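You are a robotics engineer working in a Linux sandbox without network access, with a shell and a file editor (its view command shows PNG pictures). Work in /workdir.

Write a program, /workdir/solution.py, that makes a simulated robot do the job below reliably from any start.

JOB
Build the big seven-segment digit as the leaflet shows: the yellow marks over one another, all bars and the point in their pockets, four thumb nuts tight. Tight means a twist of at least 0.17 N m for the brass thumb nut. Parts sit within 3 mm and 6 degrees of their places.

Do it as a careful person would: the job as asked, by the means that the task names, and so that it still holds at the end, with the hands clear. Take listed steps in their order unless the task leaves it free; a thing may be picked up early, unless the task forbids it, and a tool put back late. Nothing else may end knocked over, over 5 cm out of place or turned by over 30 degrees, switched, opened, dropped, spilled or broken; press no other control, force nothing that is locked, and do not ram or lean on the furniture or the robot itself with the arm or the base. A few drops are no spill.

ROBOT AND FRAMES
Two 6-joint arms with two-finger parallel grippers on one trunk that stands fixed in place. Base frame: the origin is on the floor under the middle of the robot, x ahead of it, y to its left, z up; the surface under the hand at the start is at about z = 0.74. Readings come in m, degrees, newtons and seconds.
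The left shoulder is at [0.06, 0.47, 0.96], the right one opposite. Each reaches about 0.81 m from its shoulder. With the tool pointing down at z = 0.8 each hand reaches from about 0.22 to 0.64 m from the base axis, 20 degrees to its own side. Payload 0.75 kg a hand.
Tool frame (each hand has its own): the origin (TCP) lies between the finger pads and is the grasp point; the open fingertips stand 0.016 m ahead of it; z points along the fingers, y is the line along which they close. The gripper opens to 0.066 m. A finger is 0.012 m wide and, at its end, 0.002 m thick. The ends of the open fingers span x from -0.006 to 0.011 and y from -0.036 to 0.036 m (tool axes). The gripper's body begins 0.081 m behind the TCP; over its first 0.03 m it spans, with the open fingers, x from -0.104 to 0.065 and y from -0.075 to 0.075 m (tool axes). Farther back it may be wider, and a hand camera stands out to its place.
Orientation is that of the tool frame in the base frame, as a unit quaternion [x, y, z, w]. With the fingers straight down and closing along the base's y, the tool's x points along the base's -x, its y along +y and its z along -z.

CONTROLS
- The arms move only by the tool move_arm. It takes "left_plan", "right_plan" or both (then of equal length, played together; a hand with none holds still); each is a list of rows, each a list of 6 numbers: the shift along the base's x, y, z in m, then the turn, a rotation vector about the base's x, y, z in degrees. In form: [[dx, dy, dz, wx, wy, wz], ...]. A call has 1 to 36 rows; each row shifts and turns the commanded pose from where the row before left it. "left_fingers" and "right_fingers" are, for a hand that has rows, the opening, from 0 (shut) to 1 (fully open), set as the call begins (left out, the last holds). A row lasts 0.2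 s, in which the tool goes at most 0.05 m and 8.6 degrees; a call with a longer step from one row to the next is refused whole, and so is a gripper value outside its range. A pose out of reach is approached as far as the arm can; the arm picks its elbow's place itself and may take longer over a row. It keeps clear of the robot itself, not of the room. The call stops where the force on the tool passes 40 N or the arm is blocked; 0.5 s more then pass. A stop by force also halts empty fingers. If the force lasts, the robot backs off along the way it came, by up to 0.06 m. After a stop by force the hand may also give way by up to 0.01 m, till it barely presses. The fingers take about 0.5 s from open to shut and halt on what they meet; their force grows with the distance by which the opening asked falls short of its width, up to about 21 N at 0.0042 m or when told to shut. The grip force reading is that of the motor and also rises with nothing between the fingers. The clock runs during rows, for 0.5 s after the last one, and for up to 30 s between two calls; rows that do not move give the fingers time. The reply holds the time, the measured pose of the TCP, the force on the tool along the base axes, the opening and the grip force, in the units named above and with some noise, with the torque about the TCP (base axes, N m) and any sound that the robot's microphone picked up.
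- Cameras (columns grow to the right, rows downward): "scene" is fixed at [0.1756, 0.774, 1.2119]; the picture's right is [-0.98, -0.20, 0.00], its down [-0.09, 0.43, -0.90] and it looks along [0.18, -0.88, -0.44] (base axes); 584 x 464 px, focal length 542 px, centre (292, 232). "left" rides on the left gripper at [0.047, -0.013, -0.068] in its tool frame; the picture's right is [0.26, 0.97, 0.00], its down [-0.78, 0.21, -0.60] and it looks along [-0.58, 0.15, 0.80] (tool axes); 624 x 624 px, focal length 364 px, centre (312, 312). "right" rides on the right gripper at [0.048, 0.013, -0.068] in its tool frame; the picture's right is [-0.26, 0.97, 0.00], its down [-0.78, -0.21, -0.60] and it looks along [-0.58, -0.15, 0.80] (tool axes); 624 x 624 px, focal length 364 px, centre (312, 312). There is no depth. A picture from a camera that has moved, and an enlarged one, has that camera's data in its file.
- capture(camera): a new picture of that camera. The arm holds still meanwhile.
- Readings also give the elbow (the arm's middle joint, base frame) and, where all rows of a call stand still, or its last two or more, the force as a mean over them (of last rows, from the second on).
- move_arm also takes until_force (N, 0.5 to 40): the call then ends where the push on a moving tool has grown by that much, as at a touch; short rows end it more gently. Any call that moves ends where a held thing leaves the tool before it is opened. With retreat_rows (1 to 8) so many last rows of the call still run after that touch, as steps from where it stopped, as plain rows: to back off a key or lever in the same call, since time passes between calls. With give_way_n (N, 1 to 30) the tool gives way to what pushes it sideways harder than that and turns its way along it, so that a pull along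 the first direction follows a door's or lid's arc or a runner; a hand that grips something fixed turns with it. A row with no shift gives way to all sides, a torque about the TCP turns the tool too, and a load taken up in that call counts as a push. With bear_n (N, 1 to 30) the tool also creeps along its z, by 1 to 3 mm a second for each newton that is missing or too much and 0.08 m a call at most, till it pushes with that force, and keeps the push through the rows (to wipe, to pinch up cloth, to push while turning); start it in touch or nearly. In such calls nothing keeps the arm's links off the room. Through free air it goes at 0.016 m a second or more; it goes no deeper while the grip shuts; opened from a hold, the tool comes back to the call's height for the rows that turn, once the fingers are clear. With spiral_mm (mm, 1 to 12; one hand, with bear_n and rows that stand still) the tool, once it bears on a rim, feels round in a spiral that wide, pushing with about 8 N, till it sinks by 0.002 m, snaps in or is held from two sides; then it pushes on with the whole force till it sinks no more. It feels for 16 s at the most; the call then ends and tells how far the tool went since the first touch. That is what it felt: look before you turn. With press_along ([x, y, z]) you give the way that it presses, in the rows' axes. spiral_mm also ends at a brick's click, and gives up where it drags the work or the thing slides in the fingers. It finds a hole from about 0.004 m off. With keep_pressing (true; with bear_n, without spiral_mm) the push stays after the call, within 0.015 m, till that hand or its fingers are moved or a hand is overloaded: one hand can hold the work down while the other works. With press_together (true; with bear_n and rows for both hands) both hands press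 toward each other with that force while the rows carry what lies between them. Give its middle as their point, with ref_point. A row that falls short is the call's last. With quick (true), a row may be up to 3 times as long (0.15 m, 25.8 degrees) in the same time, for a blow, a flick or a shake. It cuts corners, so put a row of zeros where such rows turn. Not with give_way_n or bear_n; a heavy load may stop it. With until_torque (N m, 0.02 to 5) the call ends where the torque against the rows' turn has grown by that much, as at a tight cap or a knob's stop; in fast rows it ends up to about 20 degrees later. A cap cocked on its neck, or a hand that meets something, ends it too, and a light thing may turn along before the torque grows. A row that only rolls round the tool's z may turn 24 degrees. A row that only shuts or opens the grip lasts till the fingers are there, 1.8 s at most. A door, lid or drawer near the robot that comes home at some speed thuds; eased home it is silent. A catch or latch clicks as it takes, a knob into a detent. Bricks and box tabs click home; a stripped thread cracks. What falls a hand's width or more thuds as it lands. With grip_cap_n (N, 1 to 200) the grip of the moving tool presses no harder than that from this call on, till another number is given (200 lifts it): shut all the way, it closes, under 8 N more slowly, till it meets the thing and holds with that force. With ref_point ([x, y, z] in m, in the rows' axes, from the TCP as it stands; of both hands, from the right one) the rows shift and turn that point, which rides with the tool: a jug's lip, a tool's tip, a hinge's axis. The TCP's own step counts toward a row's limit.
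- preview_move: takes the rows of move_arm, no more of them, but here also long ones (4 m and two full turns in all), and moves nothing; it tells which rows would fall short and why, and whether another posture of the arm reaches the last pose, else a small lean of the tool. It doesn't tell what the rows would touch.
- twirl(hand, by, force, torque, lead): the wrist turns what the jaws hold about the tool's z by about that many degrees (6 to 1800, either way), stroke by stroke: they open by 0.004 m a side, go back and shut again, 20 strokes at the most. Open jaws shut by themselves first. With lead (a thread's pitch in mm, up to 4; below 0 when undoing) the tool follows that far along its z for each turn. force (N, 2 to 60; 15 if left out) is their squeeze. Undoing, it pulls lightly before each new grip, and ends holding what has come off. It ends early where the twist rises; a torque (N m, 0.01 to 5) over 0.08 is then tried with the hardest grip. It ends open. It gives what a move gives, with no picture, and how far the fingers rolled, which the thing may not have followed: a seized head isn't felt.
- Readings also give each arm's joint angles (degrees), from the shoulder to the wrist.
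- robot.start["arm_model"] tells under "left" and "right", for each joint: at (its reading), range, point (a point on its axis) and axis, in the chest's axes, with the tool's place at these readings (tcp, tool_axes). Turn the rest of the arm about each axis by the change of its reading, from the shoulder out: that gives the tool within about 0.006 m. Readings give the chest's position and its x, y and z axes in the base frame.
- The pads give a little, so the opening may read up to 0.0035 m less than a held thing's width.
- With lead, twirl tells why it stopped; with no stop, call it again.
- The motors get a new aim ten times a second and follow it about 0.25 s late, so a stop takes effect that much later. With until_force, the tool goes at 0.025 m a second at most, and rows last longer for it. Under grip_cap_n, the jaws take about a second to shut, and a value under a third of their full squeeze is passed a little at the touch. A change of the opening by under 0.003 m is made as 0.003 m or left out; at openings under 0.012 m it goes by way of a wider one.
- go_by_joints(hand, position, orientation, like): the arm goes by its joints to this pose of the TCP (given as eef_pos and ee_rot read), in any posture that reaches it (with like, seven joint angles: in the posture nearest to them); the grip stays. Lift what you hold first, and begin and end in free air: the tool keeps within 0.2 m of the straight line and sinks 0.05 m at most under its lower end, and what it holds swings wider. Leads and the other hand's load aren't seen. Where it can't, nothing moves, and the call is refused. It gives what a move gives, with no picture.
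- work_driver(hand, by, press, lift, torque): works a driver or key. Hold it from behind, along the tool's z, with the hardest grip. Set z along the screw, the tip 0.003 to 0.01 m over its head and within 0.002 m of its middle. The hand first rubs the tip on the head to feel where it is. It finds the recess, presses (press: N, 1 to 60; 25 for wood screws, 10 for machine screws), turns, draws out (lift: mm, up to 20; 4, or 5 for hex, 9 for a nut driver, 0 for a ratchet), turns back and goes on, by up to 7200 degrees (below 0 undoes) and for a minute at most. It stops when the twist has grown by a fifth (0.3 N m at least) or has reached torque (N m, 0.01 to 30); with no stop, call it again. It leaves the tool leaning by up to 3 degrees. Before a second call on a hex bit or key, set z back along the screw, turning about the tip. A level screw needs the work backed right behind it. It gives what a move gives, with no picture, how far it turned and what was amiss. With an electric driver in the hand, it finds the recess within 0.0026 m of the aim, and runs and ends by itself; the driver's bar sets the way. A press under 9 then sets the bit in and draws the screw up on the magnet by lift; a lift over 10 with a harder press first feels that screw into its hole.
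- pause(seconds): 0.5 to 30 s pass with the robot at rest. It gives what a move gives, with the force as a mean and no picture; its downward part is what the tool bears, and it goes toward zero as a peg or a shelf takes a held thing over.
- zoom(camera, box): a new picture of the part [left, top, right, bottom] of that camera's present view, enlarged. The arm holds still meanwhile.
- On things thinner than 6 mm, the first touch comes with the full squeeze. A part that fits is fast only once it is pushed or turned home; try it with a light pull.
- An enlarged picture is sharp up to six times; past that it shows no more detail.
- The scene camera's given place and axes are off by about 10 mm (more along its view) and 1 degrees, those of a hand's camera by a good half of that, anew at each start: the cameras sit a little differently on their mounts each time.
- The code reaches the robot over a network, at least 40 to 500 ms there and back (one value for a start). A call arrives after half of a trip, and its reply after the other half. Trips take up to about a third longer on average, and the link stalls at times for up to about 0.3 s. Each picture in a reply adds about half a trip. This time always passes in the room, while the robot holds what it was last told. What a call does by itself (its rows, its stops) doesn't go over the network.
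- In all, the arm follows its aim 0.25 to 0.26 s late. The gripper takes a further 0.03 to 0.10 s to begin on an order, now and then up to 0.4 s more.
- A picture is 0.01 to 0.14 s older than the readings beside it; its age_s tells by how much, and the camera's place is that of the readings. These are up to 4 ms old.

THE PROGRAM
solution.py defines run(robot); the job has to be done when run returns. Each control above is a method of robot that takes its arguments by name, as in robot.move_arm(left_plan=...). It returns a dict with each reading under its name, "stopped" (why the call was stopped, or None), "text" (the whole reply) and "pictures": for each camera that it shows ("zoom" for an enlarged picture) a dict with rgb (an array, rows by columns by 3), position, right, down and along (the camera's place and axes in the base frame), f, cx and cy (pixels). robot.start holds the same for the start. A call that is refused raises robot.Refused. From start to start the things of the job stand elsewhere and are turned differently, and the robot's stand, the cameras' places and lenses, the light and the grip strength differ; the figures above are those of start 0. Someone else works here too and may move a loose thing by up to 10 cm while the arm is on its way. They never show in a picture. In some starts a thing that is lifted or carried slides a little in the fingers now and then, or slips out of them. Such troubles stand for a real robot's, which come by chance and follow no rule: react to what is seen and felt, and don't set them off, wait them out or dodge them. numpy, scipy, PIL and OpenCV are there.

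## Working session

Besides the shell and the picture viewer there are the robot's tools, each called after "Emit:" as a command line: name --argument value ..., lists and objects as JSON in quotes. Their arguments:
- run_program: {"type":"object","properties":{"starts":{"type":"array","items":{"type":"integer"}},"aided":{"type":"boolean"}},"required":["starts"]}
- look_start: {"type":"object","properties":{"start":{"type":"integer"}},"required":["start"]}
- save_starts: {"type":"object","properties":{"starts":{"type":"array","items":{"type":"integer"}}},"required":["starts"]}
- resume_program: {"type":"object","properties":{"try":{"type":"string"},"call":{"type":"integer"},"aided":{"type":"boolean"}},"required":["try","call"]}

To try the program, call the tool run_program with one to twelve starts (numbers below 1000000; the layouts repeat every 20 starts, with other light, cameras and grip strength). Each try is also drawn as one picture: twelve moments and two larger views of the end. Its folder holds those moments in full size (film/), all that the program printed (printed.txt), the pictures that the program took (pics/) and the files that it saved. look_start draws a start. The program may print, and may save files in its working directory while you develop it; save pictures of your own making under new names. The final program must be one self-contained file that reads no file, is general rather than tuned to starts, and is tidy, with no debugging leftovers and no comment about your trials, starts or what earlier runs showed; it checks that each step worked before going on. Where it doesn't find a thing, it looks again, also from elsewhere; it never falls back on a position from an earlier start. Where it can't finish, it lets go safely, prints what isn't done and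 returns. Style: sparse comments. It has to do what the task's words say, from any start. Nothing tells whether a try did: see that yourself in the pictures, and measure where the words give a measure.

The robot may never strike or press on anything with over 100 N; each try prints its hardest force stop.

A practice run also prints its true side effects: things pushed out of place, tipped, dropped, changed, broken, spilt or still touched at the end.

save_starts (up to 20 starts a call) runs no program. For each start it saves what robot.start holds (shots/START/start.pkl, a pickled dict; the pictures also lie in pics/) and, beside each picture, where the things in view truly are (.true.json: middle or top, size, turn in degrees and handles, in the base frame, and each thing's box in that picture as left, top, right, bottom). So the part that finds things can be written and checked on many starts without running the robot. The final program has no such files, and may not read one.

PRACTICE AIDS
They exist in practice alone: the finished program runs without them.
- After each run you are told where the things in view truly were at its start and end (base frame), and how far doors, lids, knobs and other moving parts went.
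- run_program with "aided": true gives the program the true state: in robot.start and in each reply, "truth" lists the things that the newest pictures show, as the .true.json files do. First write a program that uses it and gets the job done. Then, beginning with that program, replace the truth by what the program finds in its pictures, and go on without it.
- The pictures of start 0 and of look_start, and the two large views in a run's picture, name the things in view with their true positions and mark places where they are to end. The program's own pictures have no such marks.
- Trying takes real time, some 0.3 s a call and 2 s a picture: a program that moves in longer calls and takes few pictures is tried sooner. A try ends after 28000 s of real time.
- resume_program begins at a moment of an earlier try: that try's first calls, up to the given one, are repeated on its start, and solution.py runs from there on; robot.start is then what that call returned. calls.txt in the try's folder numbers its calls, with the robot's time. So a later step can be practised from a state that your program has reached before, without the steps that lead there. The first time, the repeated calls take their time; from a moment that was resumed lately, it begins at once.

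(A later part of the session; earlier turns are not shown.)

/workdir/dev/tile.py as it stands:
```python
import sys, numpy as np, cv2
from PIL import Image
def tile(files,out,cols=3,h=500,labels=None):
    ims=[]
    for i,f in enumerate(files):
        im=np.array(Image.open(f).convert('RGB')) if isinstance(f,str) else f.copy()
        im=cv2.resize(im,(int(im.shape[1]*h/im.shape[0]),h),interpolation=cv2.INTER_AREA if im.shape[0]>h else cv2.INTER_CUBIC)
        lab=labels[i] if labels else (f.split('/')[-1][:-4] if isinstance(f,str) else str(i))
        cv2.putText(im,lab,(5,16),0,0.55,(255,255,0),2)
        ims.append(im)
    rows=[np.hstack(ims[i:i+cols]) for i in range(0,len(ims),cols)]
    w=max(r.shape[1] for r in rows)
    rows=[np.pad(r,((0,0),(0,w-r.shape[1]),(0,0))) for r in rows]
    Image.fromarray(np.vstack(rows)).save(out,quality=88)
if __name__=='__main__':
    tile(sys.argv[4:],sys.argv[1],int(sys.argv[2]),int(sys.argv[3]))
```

```bash
cd /workdir; cat src/l_carry.py src/m_nuts.py src/n_job.py
```

```text
# Per shape: the rims that it may meet, as heights over its seat, and how far apart it tries them.
RIMS = {SPACER: [(56, 0.6), (42.7, 0.25)], BOARD: [(36, 0.6), (22.7, 0.25)], REFLECTOR: [(33.6, 0.6), (20.3, 0.25)],
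        BAR: [(10, 0.6)], POINT: [(10, 0.6)], NUT: [(7.5, 0.6)]}
SHAPE_LEVERS = {BAR: (0.04, 0.04, 0.03), BOARD: (0.06, 0.1, 0.1), REFLECTOR: (0.06, 0.1, 0.1)}


def hover_of(shape):
    return (RIMS[shape][0][0] + 24) * MM


class Carrier(Workplace):
    """Picks things up and puts them down."""

    def examine(self, thing):
        """Looks closely at a thing's place; gives the thing as it lies now, with the picture."""
        large = thing.shape in PLATES
        picture = self.look(thing.middle, 0.26) if large else self.look(thing.middle, 0.15, 0.06)
        if picture:
            self.observe(picture, [kin(thing.shape)])
        if thing in self.world.things:
            self.world.things.remove(thing)
        near = [other for other in self.world.loose(thing.shape) if large or norm(other.middle - thing.middle) < 0.015]
        if not near:
            raise Trouble('the ' + thing.shape.name + ' is not where it was')
        return near[0], picture

    def pick(self, thing, plan, earlier):
        hand, shape = self.use(plan.hand), thing.shape
        hand.open_wide()
        hand.travel(hand.solve(moved(thing.pose @ plan.grasp, EZ * HOVER)))
        picture = hand.snap(thing.middle, shape.radius + 0.015)
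        others = self.world.solids(thing)
        fit = Fit(shape, [picture], thing.pose, (2, 2, 1, 1, 1, 2), FINE, others)
        print(f'pick s{fit.support:.2f}', E6(gap(fit.pose, thing.pose)), end=' ')  #dbg
        if fit.support < 0.5 or norm(gap(fit.pose, thing.pose)[:3]) > 0.005:
            self.world.things.remove(thing)
            raise Trouble('the ' + shape.name + ' has moved')
        thing.pose = Fit(shape, [picture, earlier], thing.pose, (2, 2, 1.5, 0.5, 0.5, 2), FINE[1:], others).pose
        hand.fingers(plan.width + 0.012)
        goal = thing.pose @ plan.grasp
        hand.sink(goal, FINGERTIP, 0.0, 1.2 * MM)
        print('err', E6(hand.error(goal, FINGERTIP)), end=' ')  #dbg
        if hand.height(goal, FINGERTIP) > 3.5 * MM:
            raise Trouble('the fingers met something above the ' + shape.name)
        hand.fingers(0)
        print(f'w{hand.width * 1e3:.1f}/{hand.squeeze:.0f}')  #dbg
        if abs(hand.width + MM - plan.width) > 0.003:
            raise Trouble('the ' + shape.name + ' was missed')
        grip, pinched = inv(hand.pose) @ thing.pose, apply(plan.grasp, FINGERTIP)
        rotation = aligning(grip[:3, :3] @ plan.grasp[:3, 1], EY) @ grip[:3, :3]
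        hand.held, hand.grip = thing, frame(apply(grip, pinched) * (1, 0, 1) - rotation @ pinched, rotation)
        hand.lift(HOVER)
        if shape in PLATES:
            self.check_grip(hand)

    def check_grip(self, hand):
        """Measures how the load sits in the fingers, where it may have slid or swung; gives the picture."""
        thing = hand.held
        if hand.width < 0.006:
            raise Trouble('the ' + thing.shape.name + ' slipped out')
        picture, others = hand.snap(), self.world.solids(thing)
        tool = picture.tool

        def attempt(slide, swing):
            pivot = tool @ frame(FINGERTIP - EZ * 3 * MM)
            guess = moved(pivot @ frame(rotation=turn(EY, swing)) @ inv(pivot) @ tool @ hand.grip, -EZ * slide * MM)
            return Fit(thing.shape, [picture], guess, (1, 0.5, 1, 1, 1.2, 1), FINE, others, tool[:3, :3])
        fit = attempt(0, 0)
        for doubtful, swings in ((0.75, (-12, -6, 0, 6, 12)), (0.6, (-40, -30, -20, 20, 30, 40))):
            if fit.support < doubtful:
                other = max((attempt(slide, swing) for slide in (-4, 0, 3, 6) for swing in swings), key=lambda fit: fit.support)
                fit = other if other.support > fit.support + 0.15 else fit
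        print(f'  grip s{fit.support:.2f} n{fit.matches:.0f}', E6(gap(inv(tool) @ fit.pose, hand.grip)), end=' ')  #dbg
        hand.grip, thing.pose = inv(tool) @ fit.pose, fit.pose
        return picture

    def aim(self, hand, seat):
        """The tool pose that puts the load on its seat, and the middle of the load's underside in the tool's frame."""
        goal, shape = self.world.base @ seat @ inv(hand.grip), hand.held.shape
        depth = -((shape.corners - shape.middle) @ seat[2, :3]).min()
        return goal, apply(hand.grip, shape.middle) - goal[2, :3] * depth

    def lower(self, hand, seat, rims, attempt):
        """Takes the load down to its seat, past these rims; tells whether it got there."""
        thing = hand.held
        levers, large = SHAPE_LEVERS.get(thing.shape, LEVERS), thing.shape in PLATES
        for height, spread in rims:
            if not hand.pass_rim(*self.aim(hand, seat), height * MM, spread * MM, levers, range(4 * attempt, 4 * attempt + 9)):
                return False
            print('|', end='')  #dbg
            if large:
                before = hand.grip
                self.check_grip(hand)
                if norm(gap(hand.grip, before)[3:]) > np.radians(1.2):
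                    return False
        goal, at = self.aim(hand, seat)
        if rims:
            hand.sink(goal, at, 0.012, 3 * MM, levers, True)
        else:
            hand.sink(goal, at, 0.004, 1.2 * MM, levers)
        hand.sink(goal, at, 0.0005, 3 * MM, levers, True)
        print('in', E6(hand.error(goal, at)), end='')  #dbg
        self.check_grip(hand)
        error = hand.error(*self.aim(hand, seat))
        print('off', E6(error), end=' ')  #dbg
        return -error[2] < 3.2 * MM and norm(error[:2]) < 3.5 * MM and norm(error[3:5]) < np.radians(1.5 if large else 9)

    def release(self, hand, rise):
        hand.held.pose = hand.pose @ hand.grip
        hand.fingers(hand.width + 0.012)
        hand.held = None
        hand.lift(rise)

    def deliver(self, plan):
        """Brings the load to the plan's goal and lets go of it there."""
        hand, world, thing = plan.hand, self.world, plan.hand.held
        seat, rims = inv(world.base) @ plan.goal, RIMS[thing.shape] if plan.final else []
        hover = hover_of(thing.shape) if plan.final else 0.04
        for attempt in range(4):
            hand.travel(hand.solve(moved(self.aim(hand, seat)[0], EZ * hover)))
            picture = self.check_grip(hand)
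            if plan.final:
                self.check_base(picture)
            goal, at = self.aim(hand, seat)
            slid = gap(inv(hand.grip), plan.grasp)
            if norm(slid[:3]) > 0.005 or norm(slid[3:]) > 0.15:
                if not np.isfinite(strain(hand, goal[None])[0]) or world.gauge(Outline(hand.width + 0.012), thing)(goal) < -MM:
                    raise Trouble('the ' + thing.shape.name + ' has slid too far in the fingers')
            if self.lower(hand, seat, rims, attempt):
                thing.seat = seat if plan.final else None
                self.release(hand, hover if thing.shape is SPACER else HOVER)
                world.put_base(world.base)
                return
            print('\n  again', end='')  #dbg
            hand.lift(hover - hand.height(goal, at))
        raise Trouble('the ' + thing.shape.name + ' does not go down')

    def sits(self, thing, picture):
        """How well a picture bears out that a thing lies where it should."""
        fit = Fit(thing.shape, [picture], thing.pose, (0.5, 0.5, 0.5, 0.4, 0.4, 10 if thing.shape is NUT else 0.7), FINE[1:], self.world.solids(thing))
        print(f'sits s{fit.support:.2f} n{fit.matches:.0f}', E6(gap(fit.pose, thing.pose)), end=' ')  #dbg
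        return fit


NUT_SEAT, THREAD_TURNS, THREAD_PITCH = 0.0545, 6, 0.001
PINCH, STROKE_OPENING = 0.008, 0.04
PINCH_POINT = EZ * (FINGERTIP[2] - 2.5 * MM)
SHORT_STROKE, TIGHT = 30, 0.2


class Tightener(Carrier):
    """Screws nuts down, stroke by stroke; a leaning hand swings around the stud."""

    def sight_nut(self, nut, picture, spread):
        others = self.world.solids(nut)
        fit = max((Fit(NUT, [picture], guess, (spread, spread, spread, 0.3, 0.3, 8), FINE, others) for guess in turned(nut.pose, (0, 10, 20))),
                  key=lambda fit: fit.support)
        print(f'nut s{fit.support:.2f}', E6(gap(fit.pose, nut.pose))[:-1].split(' ')[:3], f'z{(fit.pose[2, 3] - TRAY) * 1e3:.1f}', end=' ')  #dbg
        if fit.support > 0.55:
            nut.pose = levelled(fit.pose, fit.pose[2, 3])
        return fit.support > 0.55

    def swing(self, strokes, centre, start, end):
        """Swings the hand from one heading to another; gives the twist that it then feels about the stud."""
        hand, yaws = strokes.hand, np.linspace(start, end, 2 + int(abs(end - start) / 7.6))[1:]
        hand.through(hand.solve(turning_poses(centre, strokes.pitch, yaws)))
        return hand.torque[2] + np.cross(hand.pose[:3, 3] - centre, hand.force)[2]

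    def tighten(self, nut, whim):
        world = self.world
        low = apply(world.base, np.r_[nut.seat[:2, 3], NUT_SEAT + PINCH])
        strokes = plan_strokes(self.hands, world, nut, low, STROKE_OPENING, whim)
        if not strokes:
            raise Trouble('no hand can turn the nut')
        hand, yaw = self.use(strokes.hand), strokes.finish
        print('strokes', hand.side, strokes.pitch, strokes.first - strokes.last, strokes.finish - strokes.last)  #dbg
        hand.fingers(STROKE_OPENING)
        hand.travel(hand.solve(turning_poses(low + EZ * 0.035, strokes.pitch, [yaw])[0]))
        picture = hand.snap()
        self.check_base(picture)
        if not self.sight_nut(nut, picture, 1.0):
            world.things.remove(nut)
            raise Trouble('the nut is not on its stud')
        hand.sink(turning_poses(apply(nut.pose, EZ * PINCH), strokes.pitch, [yaw])[0], PINCH_POINT, 0.0, 1.5 * MM)
        idle, firm, unseen = None, 0, 0
        for _ in range(160):
            free = min((THREAD_TURNS - 0.8) * 360 - nut.turned, ((nut.pose[2, 3] - TRAY - NUT_SEAT) / THREAD_PITCH + 0.3) * 360)
            span = min(strokes.first - strokes.last, free)
            span, end = (span, strokes.last) if span > SHORT_STROKE else (SHORT_STROKE, strokes.finish)
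            centre = apply(nut.pose, EZ * PINCH)
            self.swing(strokes, centre, yaw, end + span)
            if idle is None and span == SHORT_STROKE:
                idle = np.mean([[self.swing(strokes, centre, *way) for way in ((end + span, end), (end, end + span))][0] for _ in range(3)])
                print(f'idle {idle:.2f}')  #dbg
            start = turning_poses(centre, strokes.pitch, [end + span])[0]
            print('\n  ', round(nut.turned), E6(hand.error(start, PINCH_POINT)), end=' ')  #dbg
            hand.settle(start, PINCH_POINT, 1.5 * MM)
            hand.fingers(0)
            if abs(hand.width - 0.023) > 0.003:
                raise Trouble('the nut was missed')
            advance = EZ * max(min(span / 360 * THREAD_PITCH, nut.pose[2, 3] - TRAY - NUT_SEAT), 0)
            twist = self.swing(strokes, centre - advance, end + span, end)
            print(f'tw {twist:.2f} w{hand.width * 1e3:.1f}', E6(hand.error(turning_poses(centre - advance, strokes.pitch, [end])[0], PINCH_POINT)), hand.force, end=' ')  #dbg
            nut.pose, nut.turned, yaw, unseen = moved(nut.pose, -advance), nut.turned + span, end, unseen + span
            nut.seat = inv(world.base) @ nut.pose
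            if hand.width < 0.019:
                raise Trouble('the fingers slipped off the nut')
            hand.fingers(STROKE_OPENING)
            firm = firm + 1 if idle is not None and twist - idle > TIGHT else 0
            if unseen >= 180 or (idle is not None):
                self.sight_nut(nut, hand.snap(), 1.0)
                print([(x['yaw'], x['centre'][2]) for x in LOG[-1][2].get('truth', []) if 'nut' in x['name'] and norm(np.array(x['centre']) - nut.middle) < .03], end='')  #dbg
                unseen = 0
            if firm == 2 or nut.turned > (THREAD_TURNS + 1.5) * 360:
                break
        hand.lift(0.04)
        picture = hand.snap()
        self.check_base(picture)
        self.sight_nut(nut, picture, 1.0)
        nut.seat = frame(np.r_[nut.seat[:2, 3], NUT_SEAT], turn(EZ, yaw_of(nut.pose)))
        nut.tight = True
        print('firm', firm)  #dbg


class Place:
    def __init__(self, shape, x, y, z, yaw=0):
        self.shape, self.seat = shape, frame(np.array([x, y, z]) * MM, turn(EZ, yaw))


# The leaflet's steps; within a step the far places come first, while there is most room for a leaning hand.
STEPS = [
    ('the four spacers', [Place(SPACER, x, y, 12) for x, y, _ in STUDS / MM]),
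    ('the lamp board', [Place(BOARD, 0, 0, 32)]),
    ('the reflector', [Place(REFLECTOR, 0, 0, 34.4)]),
    ('the cross bars', [Place(BAR, x, y, 34.4, 90) for x, y in CROSS_BARS]),
    ('the upright bars and the point', [Place(BAR, x, y, 34.4) for x, y in UPRIGHT_BARS] + [Place(POINT, *POINT_PLACE, 34.4)]),
    ('the four tight nuts', [Place(NUT, x, y, 60.5) for x, y, _ in STUDS / MM]),
]
PATIENCE = 12


class Builder(Tightener):
    """Works through the leaflet, and takes a new look whenever something has gone wrong."""

    def __init__(self, robot):
        super().__init__(robot)
        self.setbacks, self.busy_at, self.failed_at = 0, None, []

    def occupant(self, place):
        return next((thing for thing in self.world.all(place.shape)
                     if thing.seat is not None and norm(thing.seat[:2, 3] - place.seat[:2, 3]) < 0.008), None)

    def done(self, place):
        thing = self.occupant(place)
        return thing is not None and (thing.shape is not NUT or thing.tight)

    def missing(self, shape):
        return sum(place.shape is shape and not self.occupant(place) for _, places in STEPS for place in places)

    def plan(self, thing, place, planner=plan_next):
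        return planner(self.hands, self.world, thing, self.world.base @ place.seat, hover_of(thing.shape) + 0.008, self.setbacks)

    def choose(self, place):
        """The loose part that is easiest to bring to a place."""
        def remoteness(thing):
            failures = sum(norm(spot - thing.middle) < 0.015 for spot in self.failed_at)
            return norm(thing.middle - apply(self.world.base, place.seat[:3, 3])) + 0.3 * failures
        best = np.inf, None
        for thing in sorted(self.world.loose(place.shape), key=remoteness):
            plan = self.plan(thing, place)
            best = min(best, (plan.cost + 10 * remoteness(thing) if plan else np.inf, thing), key=lambda entry: entry[0])
            if plan and plan.cost < 3.5:
                break
        if not best[1]:
            self.world.things = [thing for thing in self.world.things if thing not in self.world.loose(place.shape)]
            raise Trouble('no ' + place.shape.name + ' can be brought to its place')
        return best[1]

    def fetch(self, place):
        """Picks up a part for this place; gives the plan for it."""
        world = self.world
        if not world.loose(place.shape):
            self.search(place.shape, world.base[:3, 3] if self.busy_at is None else self.busy_at, 1, 44)
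        thing = self.choose(place)
        self.busy_at = thing.middle
        thing, picture = self.examine(thing)
        plan = self.plan(thing, place)
        if not plan:
            raise Trouble('the ' + place.shape.name + ' cannot be brought to its place')
        print(f'\n{place.shape.name}', (place.seat[:2, 3] * 1e3).round().tolist(), f'c{len(LOG) + BASECALL[0]}', plan.hand.side, 'final' if plan.final else 'relay', f'{plan.cost:.1f} tilt {tilt_of(thing.pose):.0f} {180 - tilt_of(thing.pose @ plan.grasp):.0f},{180 - tilt_of(plan.goal @ plan.grasp):.0f}', end=' ')  #dbg
        if plan.final and place.shape in PLATES:
            hand = self.use(plan.hand)
            hand.open_wide()
            hand.travel(hand.solve(moved(plan.goal @ plan.grasp, EZ * hover_of(place.shape))))
            self.check_base(hand.snap())
            plan.goal = world.base @ place.seat
        self.pick(thing, plan, picture)
        return plan

    def put_aside(self, hand, place):
        plan = self.plan(hand.held, place, plan_relay)
        if not plan:
            raise Trouble('there is no place to put the ' + hand.held.shape.name + ' down')
        self.deliver(plan)

    def advance(self, place):
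        """One leg of the work on a place."""
        holders = [hand for hand in self.hands if hand.held]
        if holders:
            self.put_aside(holders[0], place)
        elif self.occupant(place):
            self.tighten(self.occupant(place), self.setbacks)
        else:
            plan = self.fetch(place)
            thing = plan.hand.held
            self.deliver(plan)
            if plan.final:
                self.sits(thing, plan.hand.snap())

    def withdraw(self, hand):
        """Gets a hand out of whatever it was doing, straight upward."""
        if hand.held and hand.width < 0.006:
            self.world.things.remove(hand.held)
            hand.held = None
        with contextlib.suppress(Trouble):
            if hand.shut and not hand.held and hand.width > 0.006:
                hand.fingers(hand.width + 0.012)
        with contextlib.suppress(Trouble):
            hand.lift(TRAY + 0.11 - apply(hand.pose, FINGERTIP)[2])
        if not hand.synced:
            hand.synchronise()

    def recover(self, place):
        for hand in self.hands:
            self.withdraw(hand)
        if place and not any(hand.held for hand in self.hands):
            self.relocate_base()
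            if self.busy_at is not None:
                self.failed_at.append(self.busy_at)
                self.search(place.shape, self.busy_at, self.missing(place.shape), 5)

    def persist(self, action, place=None):
        """Does one thing; tells whether it went well, and if not, gets ready for another try."""
        try:
            action()
            return True
        except Trouble as trouble:
            print('\nTROUBLE', trouble, f'c{len(LOG) + BASECALL[0]}')  #dbg
            self.setbacks += 1
            if self.setbacks > PATIENCE:
                raise
            with contextlib.suppress(Trouble):
                self.recover(place)
            return False

    def fill(self, places):
        for _ in range(12 * len(places) + PATIENCE):
            waiting = [place for place in places if not self.done(place)]
            if not waiting:
                return
            place = waiting[self.setbacks // 3 % len(waiting)]
            if self.persist(lambda: self.advance(place), place) and self.done(place):
                self.setbacks = 0
        raise Trouble('the work does not get on')

    def build(self):
        while not self.persist(self.prepare):
            pass
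        for number, (_, places) in enumerate(STEPS):
            checkpoint(self, f'step{number}')  #dbg
            self.fill(places)

    def finish(self):
        for hand in self.hands:
            self.withdraw(hand)
        for hand in self.hands:
            with contextlib.suppress(Trouble):
                hand.park()
```

```bash
cd /workdir/runs; ls | tail -12; ls 032_start210 | head -30; wc -l 032_start*/out.txt; cat ../dev/lib.py; cat ../dev/pv.py; cat ../dev/e.py
```

```text
026_start7
027_start11
028_start11
029_start11
030_start11
031_start11
032_start200
032_start202
032_start203
032_start204
032_start210
032_start215
calls.txt
film
film.png
log.pkl
out.txt
pics
printed.txt
solution.py
step0.ck
step1.ck
step2.ck
step3.ck
step4.ck
step5.ck
   178 032_start200/out.txt
    48 032_start202/out.txt
   292 032_start203/out.txt
    58 032_start204/out.txt
   207 032_start210/out.txt
    46 032_start215/out.txt
   829 total
import glob,pickle,json,sys,time,os
for _f in sorted(glob.glob('/workdir/src/*.py')): exec(compile(open(_f).read(),_f,'exec'))
exec(open('/workdir/dev/rec.py').read())
LOG.append(('',{},{}))
from PIL import Image
from tile import tile
np.set_printoptions(suppress=True,linewidth=220,precision=2)
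class FakeRobot:
    def __init__(s,start):
        s.start=start
        for p in start['pictures'].values(): p.setdefault('rgb',np.zeros((624,624,3),'u1'))
def loadrun(name):
    """log entries with rgb attached (lazy path)"""
    d=f'/workdir/runs/{name}'; L=pickle.load(open(d+'/log.pkl','rb'))
    F=[f for f in sorted(glob.glob(d+'/pics/*.png'),key=lambda f:int(os.path.basename(f).split('_')[0])) if not os.path.basename(f).startswith('000_')]
    P=[r for n,k,r in L[1:] if r['pictures']]
    for f,r in zip(F[::-1],P[::-1]): r["file"]=f
    return L,P
def data(r):
    d=dict(list(r['pictures'].values())[0]); d['rgb']=np.array(Image.open(r['file']).convert('RGB')); return d
def overlay(pic,items,gain=1.2,fingers=None,im=None):
    im=np.clip(pic.rgb*gain,0,255).astype('u1') if im is None else im
    for shape,pose,*col in items:
        c,o=visible_edges(shape,pose,pic)
        for u in pic.project(apply(pose,shape.points[c])): cv2.circle(im,(int(u[0]*16),int(u[1]*16)),14,col[0] if col else (255,0,255),-1,cv2.LINE_AA,4)
    return im
def picof(a,r):
    d=data(r); q=a.refined(r['q'],camera_pose(d)@inv(a.nominal_mount),2e-4)
    return a.placed(d,q,r['width'])
def calib_run(name,verbose=True):
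    L,P=loadrun(name); rb=FakeRobot(L[0][2]); A={s:Hand(rb,s,World()) for s in ('left','right')}; plates={}; out=[]
    for side,a in A.items():
        pics=[picof(a,r) for r in P if r.get('tag')=='cal' and r['side']==side]
        S=[]
        for p in pics:
            for sh,f in plates_in(p,(BASE,BOARD,REFLECTOR)).items(): S.append(Sighting(p,f)); plates.setdefault(sh,f.pose)
        m=calibrate(a,S,plates,side=='right',False); n0=len(S)
        for reaches in (COARSE[1:],FINE):
            pics=[a.placed(p.data,p.q,.066) for p in pics]; S=[]; F=[]
            for p in pics:
                for sh,g in plates.items():
                    f=Fit(sh,[p],g,(5,5,5,1.5,1.5,1.5),reaches)
                    if f.support>.6 and f.matches>70: S.append(Sighting(p,f)); F.append((p,f))
            m2=calibrate(a,S,plates,side=='right',True)
        out+=[(a.placed(p.data,p.q,.066),f.shape) for p,f in F]
        if verbose: print(name[9:],side[0],n0,len(S),'mis',np.median(m).round(1),m.max().round(1),'|',np.median(m2).round(1),m2.max().round(1),'off',np.degrees(a.offset),'cam',gap(a.mount,a.nominal_mount)*np.repeat([1000,57.3],3),'sh',a.shift*1000)
    if verbose: print('    ',*[(sh.name[:4],(p[:3,3]*1000).round(1).tolist(),np.degrees(rotvec(p)).round(2).tolist()) for sh,p in plates.items()])
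    return A,plates,P,out
RUNS=[os.path.basename(f) for f in sorted(glob.glob('/workdir/runs/012*'))]

def cal_cached(name):
    f=f'/workdir/runs/{name}/cal.pkl'
    if not os.path.exists(f):
        A,plates,P,out=calib_run(name); pickle.dump(({s:(a.offset,a.mount,a.shift) for s,a in A.items()},{s.name:p for s,p in plates.items()}),open(f,'wb'))
    c,pl=pickle.load(open(f,'rb')); L,P=loadrun(name); rb=FakeRobot(L[0][2]); A={s:Hand(rb,s,World()) for s in c}
    for s in c: A[s].offset,A[s].mount,A[s].shift=c[s]
    return A,{s:pl[s.name] for s in (BASE,BOARD,REFLECTOR)},P,L
def drawhull(im,pic,pts,col=(0,255,255)):
    l=pic.local(pts); H=ConvexHull(pts); E=[]
    for a,b in itertools.combinations(range(len(pts)),2):
        for t in np.linspace(0,1,12): E.append(pts[a]+(pts[b]-pts[a])*t)
    E=np.array(E); E=E[pic.local(E)[:,2]>.004]; u=np.clip(pic.project(E),-3000,3000)
    cv2.polylines(im,[(cv2.convexHull(u.astype('f4'))*16).astype('i4')],True,col,1,cv2.LINE_AA,4)
KIND={'white spacer':SPACER,'brass thumb nut':NUT,'red segment bar':BAR,'red decimal point':POINT}
BASES={0:(.385,-.08),2:(.385,-.08),1:(.385,.02),13:(.385,.02),8:(.385,-.03),5:(.435,-.13),7:(.435,-.03),9:(.435,-.03),16:(.435,-.03),11:(.435,.02),18:(.435,.02),3:(.485,-.03),4:(.485,-.03),6:(.485,-.03),14:(.485,-.03),17:(.485,-.03),12:(.485,-.08),15:(.485,-.08),19:(.485,-.08),10:(.535,-.08)}
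def truth_parts(L,name,base):
    b=BASES[int(name.split('start')[1])%20]; M=base@inv(frame((*b,.749))); out=[]
    for n,k,r in L:
        for t in r.get('truth',[]):
            if t['name'] in KIND:
                p=apply(M,t['centre'])
                if not any(norm(p-o[1])<.004 for o in out): out.append((KIND[t['name']],p,t['tilt'],t['yaw']))
    return out
def world_of(plates):
    W=World(); W.things=[Thing(s,p) for s,p in plates.items()]; W.all(BASE)[0].seat=np.eye(4); return W
def ckload(name,ck='prepared'):
    L,P=loadrun(name); rb=FakeRobot(L[0][2]); job=resumed(Workplace,rb,f'/workdir/runs/{name}/{ck}.ck')
    return job,L,P
def picj(job,r):
    h=job.hands[r['side']=='right']; h.q=r['q']; return h.placed(data(r),None,r['width'])
def errs(L,a,b):
    for i in range(a,min(b,len(L))):
        n,k,r=L[i]; sd='left' if 'left_plan' in k else 'right'
        print(i,n[:4],(r['err']*np.repeat([1e3,57.3],3)).round(1) if 'err' in r else '',round(r.get('lag',0)*1e3,1),r.get(sd+'_force',''),r.get('stopped') or '')
def heldov(job,r,gain=1.3):
    p=picj(job,r); it=[(SHAPES[n],T) for n,T,s in r['things'] if not r['held'] or n!=r['held'][0] or s is not None]
    if r['held']: it.append((SHAPES[r['held'][0]],p.tool@r['held'][1],(0,255,255)))
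    return overlay(p,it,gain)
from lib import *
# pv.py size cols RUN:idx ... overlays
ims=[]
for a in sys.argv[3:]:
    n,ii=a.split(':'); ck='prepared' if os.path.exists(f'/workdir/runs/{n}/prepared.ck') else 'resumed'
    job,L,P=ckload(n,ck)
    for i in ii.split(','):
        raw=i.endswith('r'); i=i.rstrip('r')
        r=L[int(i[1:])][2] if i[0]=='c' else P[int(i)]
        ims.append(np.clip(data(r)['rgb']*1.3,0,255).astype('u1') if raw else heldov(job,r))
tile(ims,'../view/a.jpg',int(sys.argv[2]),int(sys.argv[1]))
from lib import *
# e.py RUN a b : error log
L,P=loadrun(sys.argv[1])
for i in range(int(sys.argv[2]),min(int(sys.argv[3]),len(L))):
    n,k,r=L[i]; sd='left' if 'left_plan' in k else 'right'
    print(i,n[:4],r.get('phase','')[:4],(r['err']*np.repeat([1e3,57.3],3)).round(1) if 'err' in r else '',round(r.get('lag',0)*1e3,1),r.get(sd+'_force',''),np.degrees(r['q']-r['c']-r['sag']).round(1) if 'c' in r else '',r.get('stopped') or '')
```

```bash
cd /workdir/runs; grep -n "strokes\|firm\|TROUBLE\|checkpoint\|idle" 032_start210/out.txt | cut -c1-160 | head -60; echo; grep -n "strokes\|firm\|TROUBLE\|checkpoint\|idle" 032_start200/out.txt | cut -c1-160 | head -60
```

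```text
3:checkpoint step0 call 55
14:TROUBLE the right arm cannot reach that far c208
16:TROUBLE the spacer has slid too far in the fingers c212
25:  grip s0.88 n57 [1.4 0.1 -1.6 0.1 1.0 -0.0] base s0.84 n130 [-0.2 -1.4 0.1 -0.1 0.1 -0.1] |[0.0 -0.8,-0.4]|in [0.2 0.8 -0.1 0.2 -1.0 -0.5]  grip s0.85 n17 [
30:  grip s0.88 n172 [0.7 0.2 -0.0 -0.0 0.5 -0.5]   grip s0.90 n177 [-0.1 -0.0 0.0 0.1 0.0 0.1] base s0.00 n0 [0.0 0.0 0.2 0.0 -0.0 -0.0] |  grip s0.90 n173 [-0
33:  grip s0.96 n178 [-0.3 0.3 -0.2 -0.3 0.3 0.1]   grip s0.91 n169 [-0.0 0.0 0.1 0.1 -0.0 -0.0] base s0.00 n0 [0.0 -0.0 0.4 0.1 0.0 0.0] |  grip s0.92 n172 [0.
40:  grip s0.74 n38 [1.6 -0.2 -1.0 1.4 0.5 0.3] base s0.93 n227 [1.2 0.1 -0.2 0.0 -0.0 -0.0] |in [-0.3 -1.0 -0.8 0.1 -0.3 -0.4]  grip s0.96 n33 [-0.8 0.1 0.8 -1
51:  grip s0.74 n38 [0.5 0.2 -0.2 1.2 1.8 -0.2] base s0.74 n91 [-0.2 -0.0 0.2 -0.0 0.0 -0.0] |in [-0.1 -0.3 -0.8 0.1 -0.4 -0.5]  grip s0.69 n24 [0.1 -0.4 0.0 1.
56:  grip s0.73 n68 [-0.6 0.3 0.2 -0.4 0.5 0.2] base s0.72 n35 [0.3 -0.0 0.1 0.1 0.0 -0.1] |in [-0.0 0.1 -1.0 -0.4 -0.1 -0.1]  grip s0.75 n69 [-0.1 0.2 0.1 -0.4
98:   1800 [0.6 0.5 -1.4 0.2 0.2 -0.1] tw 0.14 w22.0 [0.3 0.3 -1.6 -0.1 -0.1 0.1] [-7.  -7.5  1.9] idle 0.04
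113:   2235 [0.1 0.1 -0.8 0.2 0.3 0.1] tw 0.39 w23.4 [2.2 1.6 -0.3 0.6 -0.7 -0.1] [-11.7 -11.3   6. ] nut s0.65 ['[-0.0', '0.4', '0.2'] z54.3 []base s0.53 n16 [
119:  again  grip s0.84 n75 [0.2 0.0 -0.5 -0.3 1.2 -0.9] base s0.84 n84 [-5.6 -0.5 0.5 0.1 -0.1 0.7] |in [-0.2 -0.1 0.3 -0.0 0.2 -0.7]  grip s0.89 n80 [-0.2 -0.
139:   1755 [-1.6 -0.1 -1.3 0.0 0.1 0.0] tw 0.12 w22.0 [-0.2 1.6 1.3 -0.3 -0.2 0.2] [-8.  -6.9  0.9] idle 0.04
157:   2332 [0.1 0.4 0.8 -0.0 0.0 -0.0] tw 0.31 w22.2 [0.5 1.0 0.4 0.2 0.1 -0.2] [-5.7 -4.4  2.1] nut s0.65 ['[-0.2', '-0.2', '0.2'] z54.6 [(-40.0, 0.811)]base 
160:  grip s0.89 n77 [1.0 -0.4 -1.1 0.5 3.8 -0.6] base s0.79 n128 [-0.6 1.7 -0.5 -0.0 -0.1 -0.3] |in [-0.1 -0.5 -0.4 -0.6 -0.2 -0.2]  grip s0.96 n82 [0.2 -0.2 -
168:   1800 [-1.4 -0.4 -1.7 -0.2 0.3 -0.0] tw 0.07 w22.2 [-0.5 -0.7 -0.3 -0.3 0.1 0.1] [-1.1 -1.1 -0.4] idle 0.04
180:   2172 [0.4 0.9 5.1 0.1 -0.0 -0.1] tw 0.39 w22.2 [1.3 1.6 1.7 0.4 -0.3 -0.6] [ 1.1 -0.7  0.5] nut s0.96 ['[0.0', '0.1', '-0.0'] z54.5 []base s0.85 n110 [-0
183:  grip s0.91 n76 [0.6 -0.4 -1.5 -0.5 -0.4 1.9] base s0.83 n67 [-0.5 1.5 -0.4 0.1 -0.0 0.0] |in [-0.5 -0.4 -1.2 -0.4 -0.4 0.3]  grip s0.96 n79 [0.4 -0.2 -0.3
191:   1800 [-0.4 0.6 -1.1 -0.1 0.1 -0.1] tw 0.06 w22.2 [-0.1 0.8 -1.1 0.1 -0.1 0.3] [-2.2 -3.5 -0.6] idle 0.04
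205:   2232 [0.5 -0.8 -0.6 -0.2 0.1 0.0] tw 0.30 w21.9 [4.3 3.2 -0.6 0.9 -1.0 -0.6] [-7.  -6.1  2.6] nut s0.91 ['[-0.2', '0.2', '0.1'] z55.2 [(-173.0, 0.811)]ba

3:checkpoint step0 call 57
15:  grip s0.83 n56 [0.9 -0.0 -1.1 0.1 0.2 -0.1] base s0.94 n143 [1.0 -0.1 0.2 0.1 -0.1 -0.0] ||in [-0.3 0.3 -1.2 -0.1 -0.2 -0.3]  grip s0.27 n12 [0.3 0.1 -0.0 
18:  grip s0.92 n151 [0.5 -0.3 0.0 -0.4 0.2 0.2]   grip s0.92 n152 [0.0 -0.0 0.0 0.1 0.0 -0.1] base s0.00 n0 [0.0 0.0 -0.2 -0.1 -0.1 0.0] |  grip s0.92 n149 [0.
22:TROUBLE the right arm stopped (stopped in row 8 (right hand): the held thing left the tool; the commanded pose is now the measured one) c373
25:  grip s0.98 n176 [0.4 -0.3 0.2 0.2 0.1 -0.1]   grip s0.97 n175 [0.0 0.0 0.0 -0.0 0.0 -0.0] base s0.00 n0 [0.0 -0.0 -0.3 0.0 0.1 0.0] |  grip s0.98 n177 [0.0
29:TROUBLE the bar is not where it was c453
34:  grip s0.94 n41 [-0.1 -1.1 0.0 2.0 -0.5 -0.0] base s0.96 n218 [0.4 0.1 -0.3 -0.0 -0.0 0.2] |in [-0.3 0.4 -0.3 0.6 -0.4 0.1]  grip s0.83 n32 [-0.0 -0.1 -0.2 
45:  grip s0.77 n32 [-0.3 -0.6 0.6 -0.9 1.6 0.0] base s0.81 n136 [-0.1 -0.4 0.2 0.0 0.1 -0.0] |in [-1.0 -0.1 -0.0 0.5 -0.4 0.3]  grip s0.90 n28 [0.3 0.2 -0.6 -0
48:  grip s0.94 n81 [0.9 0.0 -0.4 -0.6 1.5 -0.7] base s0.84 n100 [0.4 0.9 -0.4 0.1 -0.0 0.0] [-0.1 -1.7,2.0][-0.2 -1.4,1.9][-0.3 -2.0,1.7][-1.5 -0.8,1.1]|in [-0
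65:   1800 [0.4 0.0 0.3 0.1 0.2 0.1] tw 0.15 w24.0 [0.1 -0.1 0.2 -0.1 -0.0 0.1] [-4.8 -6.1 -0.2] nut s0.86 ['[-0.2', '0.1', '-0.2'] z55.8 []idle 0.02
94:   2682 [-0.4 -0.0 -1.7 0.1 0.1 -0.3] tw 0.17 w22.8 [2.2 1.8 -1.6 0.4 -0.6 0.1] [ -8.1 -10.6   5.3] nut s0.89 ['[-0.0', '-0.0', '0.2'] z55.2 []base s0.91 n33
99:  grip s0.93 n80 [0.5 -0.3 0.8 0.5 0.9 -2.2] base s0.77 n52 [-0.4 -0.1 0.4 -0.0 -0.1 -0.1] |in [-0.7 0.6 -0.7 0.5 -0.2 0.0]  grip s0.87 n74 [-0.1 -0.0 0.1 0.
107:   1800 [1.1 -1.0 -2.0 -0.2 -0.1 -0.2] tw 0.07 w22.4 [0.4 -0.4 -1.2 -0.0 0.0 0.1] [ 0.2  1.  -0.5] idle 0.06
119:   2172 [-0.4 -0.8 -1.5 -0.2 0.2 -0.1] tw 0.45 w22.4 [-1.1 -0.2 -1.3 -0.0 0.4 -0.7] [2.5 1.8 1.9] nut s0.83 ['[0.1', '0.1', '-0.5'] z55.1 [(61.0, 0.811)]bas
122:  grip s0.90 n71 [0.9 0.1 0.1 -0.1 -0.8 -0.7] base s0.78 n121 [0.1 -0.5 -0.1 -0.0 0.1 -0.1] |in [-1.3 -0.4 -0.3 0.5 0.3 0.4]  grip s0.93 n73 [0.2 -0.1 -0.2 
130:   1800 [-0.5 -0.2 0.0 0.2 0.1 0.1] tw 0.06 w24.0 [-0.2 0.2 0.1 0.3 0.0 0.2] [-2.5  3.9  0.3] idle 0.06
149:   2382 [0.3 -0.4 0.4 0.0 -0.1 0.3] tw 0.36 w23.6 [0.4 -1.6 0.5 -0.2 -0.1 -0.9] [-2.7  2.6  2.9] nut s0.89 ['[-0.0', '0.1', '-0.1'] z55.8 []base s0.79 n111 
152:TROUBLE the nut has moved c1367
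155:  grip s0.95 n67 [-0.9 -0.1 0.3 1.0 -0.1 -1.6] base s0.90 n81 [0.5 -0.2 0.1 0.0 0.0 0.0] [0.8 -0.5,1.9]|in [-0.8 -0.0 -0.7 -0.3 -0.3 1.7]  grip s0.92 n65 [0
163:   1800 [0.6 -1.0 -0.6 -0.3 0.0 -0.2] tw 0.09 w24.0 [0.1 -0.8 -0.3 -0.1 -0.0 -0.0] [ 0.  -0.8 -0.4] idle 0.08
176:   2202 [-0.4 -1.5 -0.6 -0.3 0.2 -0.3] tw 0.41 w23.2 [0.9 1.8 0.3 0.6 -0.1 -0.7] [-0.3 -1.6  4.5] nut s0.95 ['[-0.0', '-0.3', '0.2'] z55.3 [(90.0, 0.811)]ba
```

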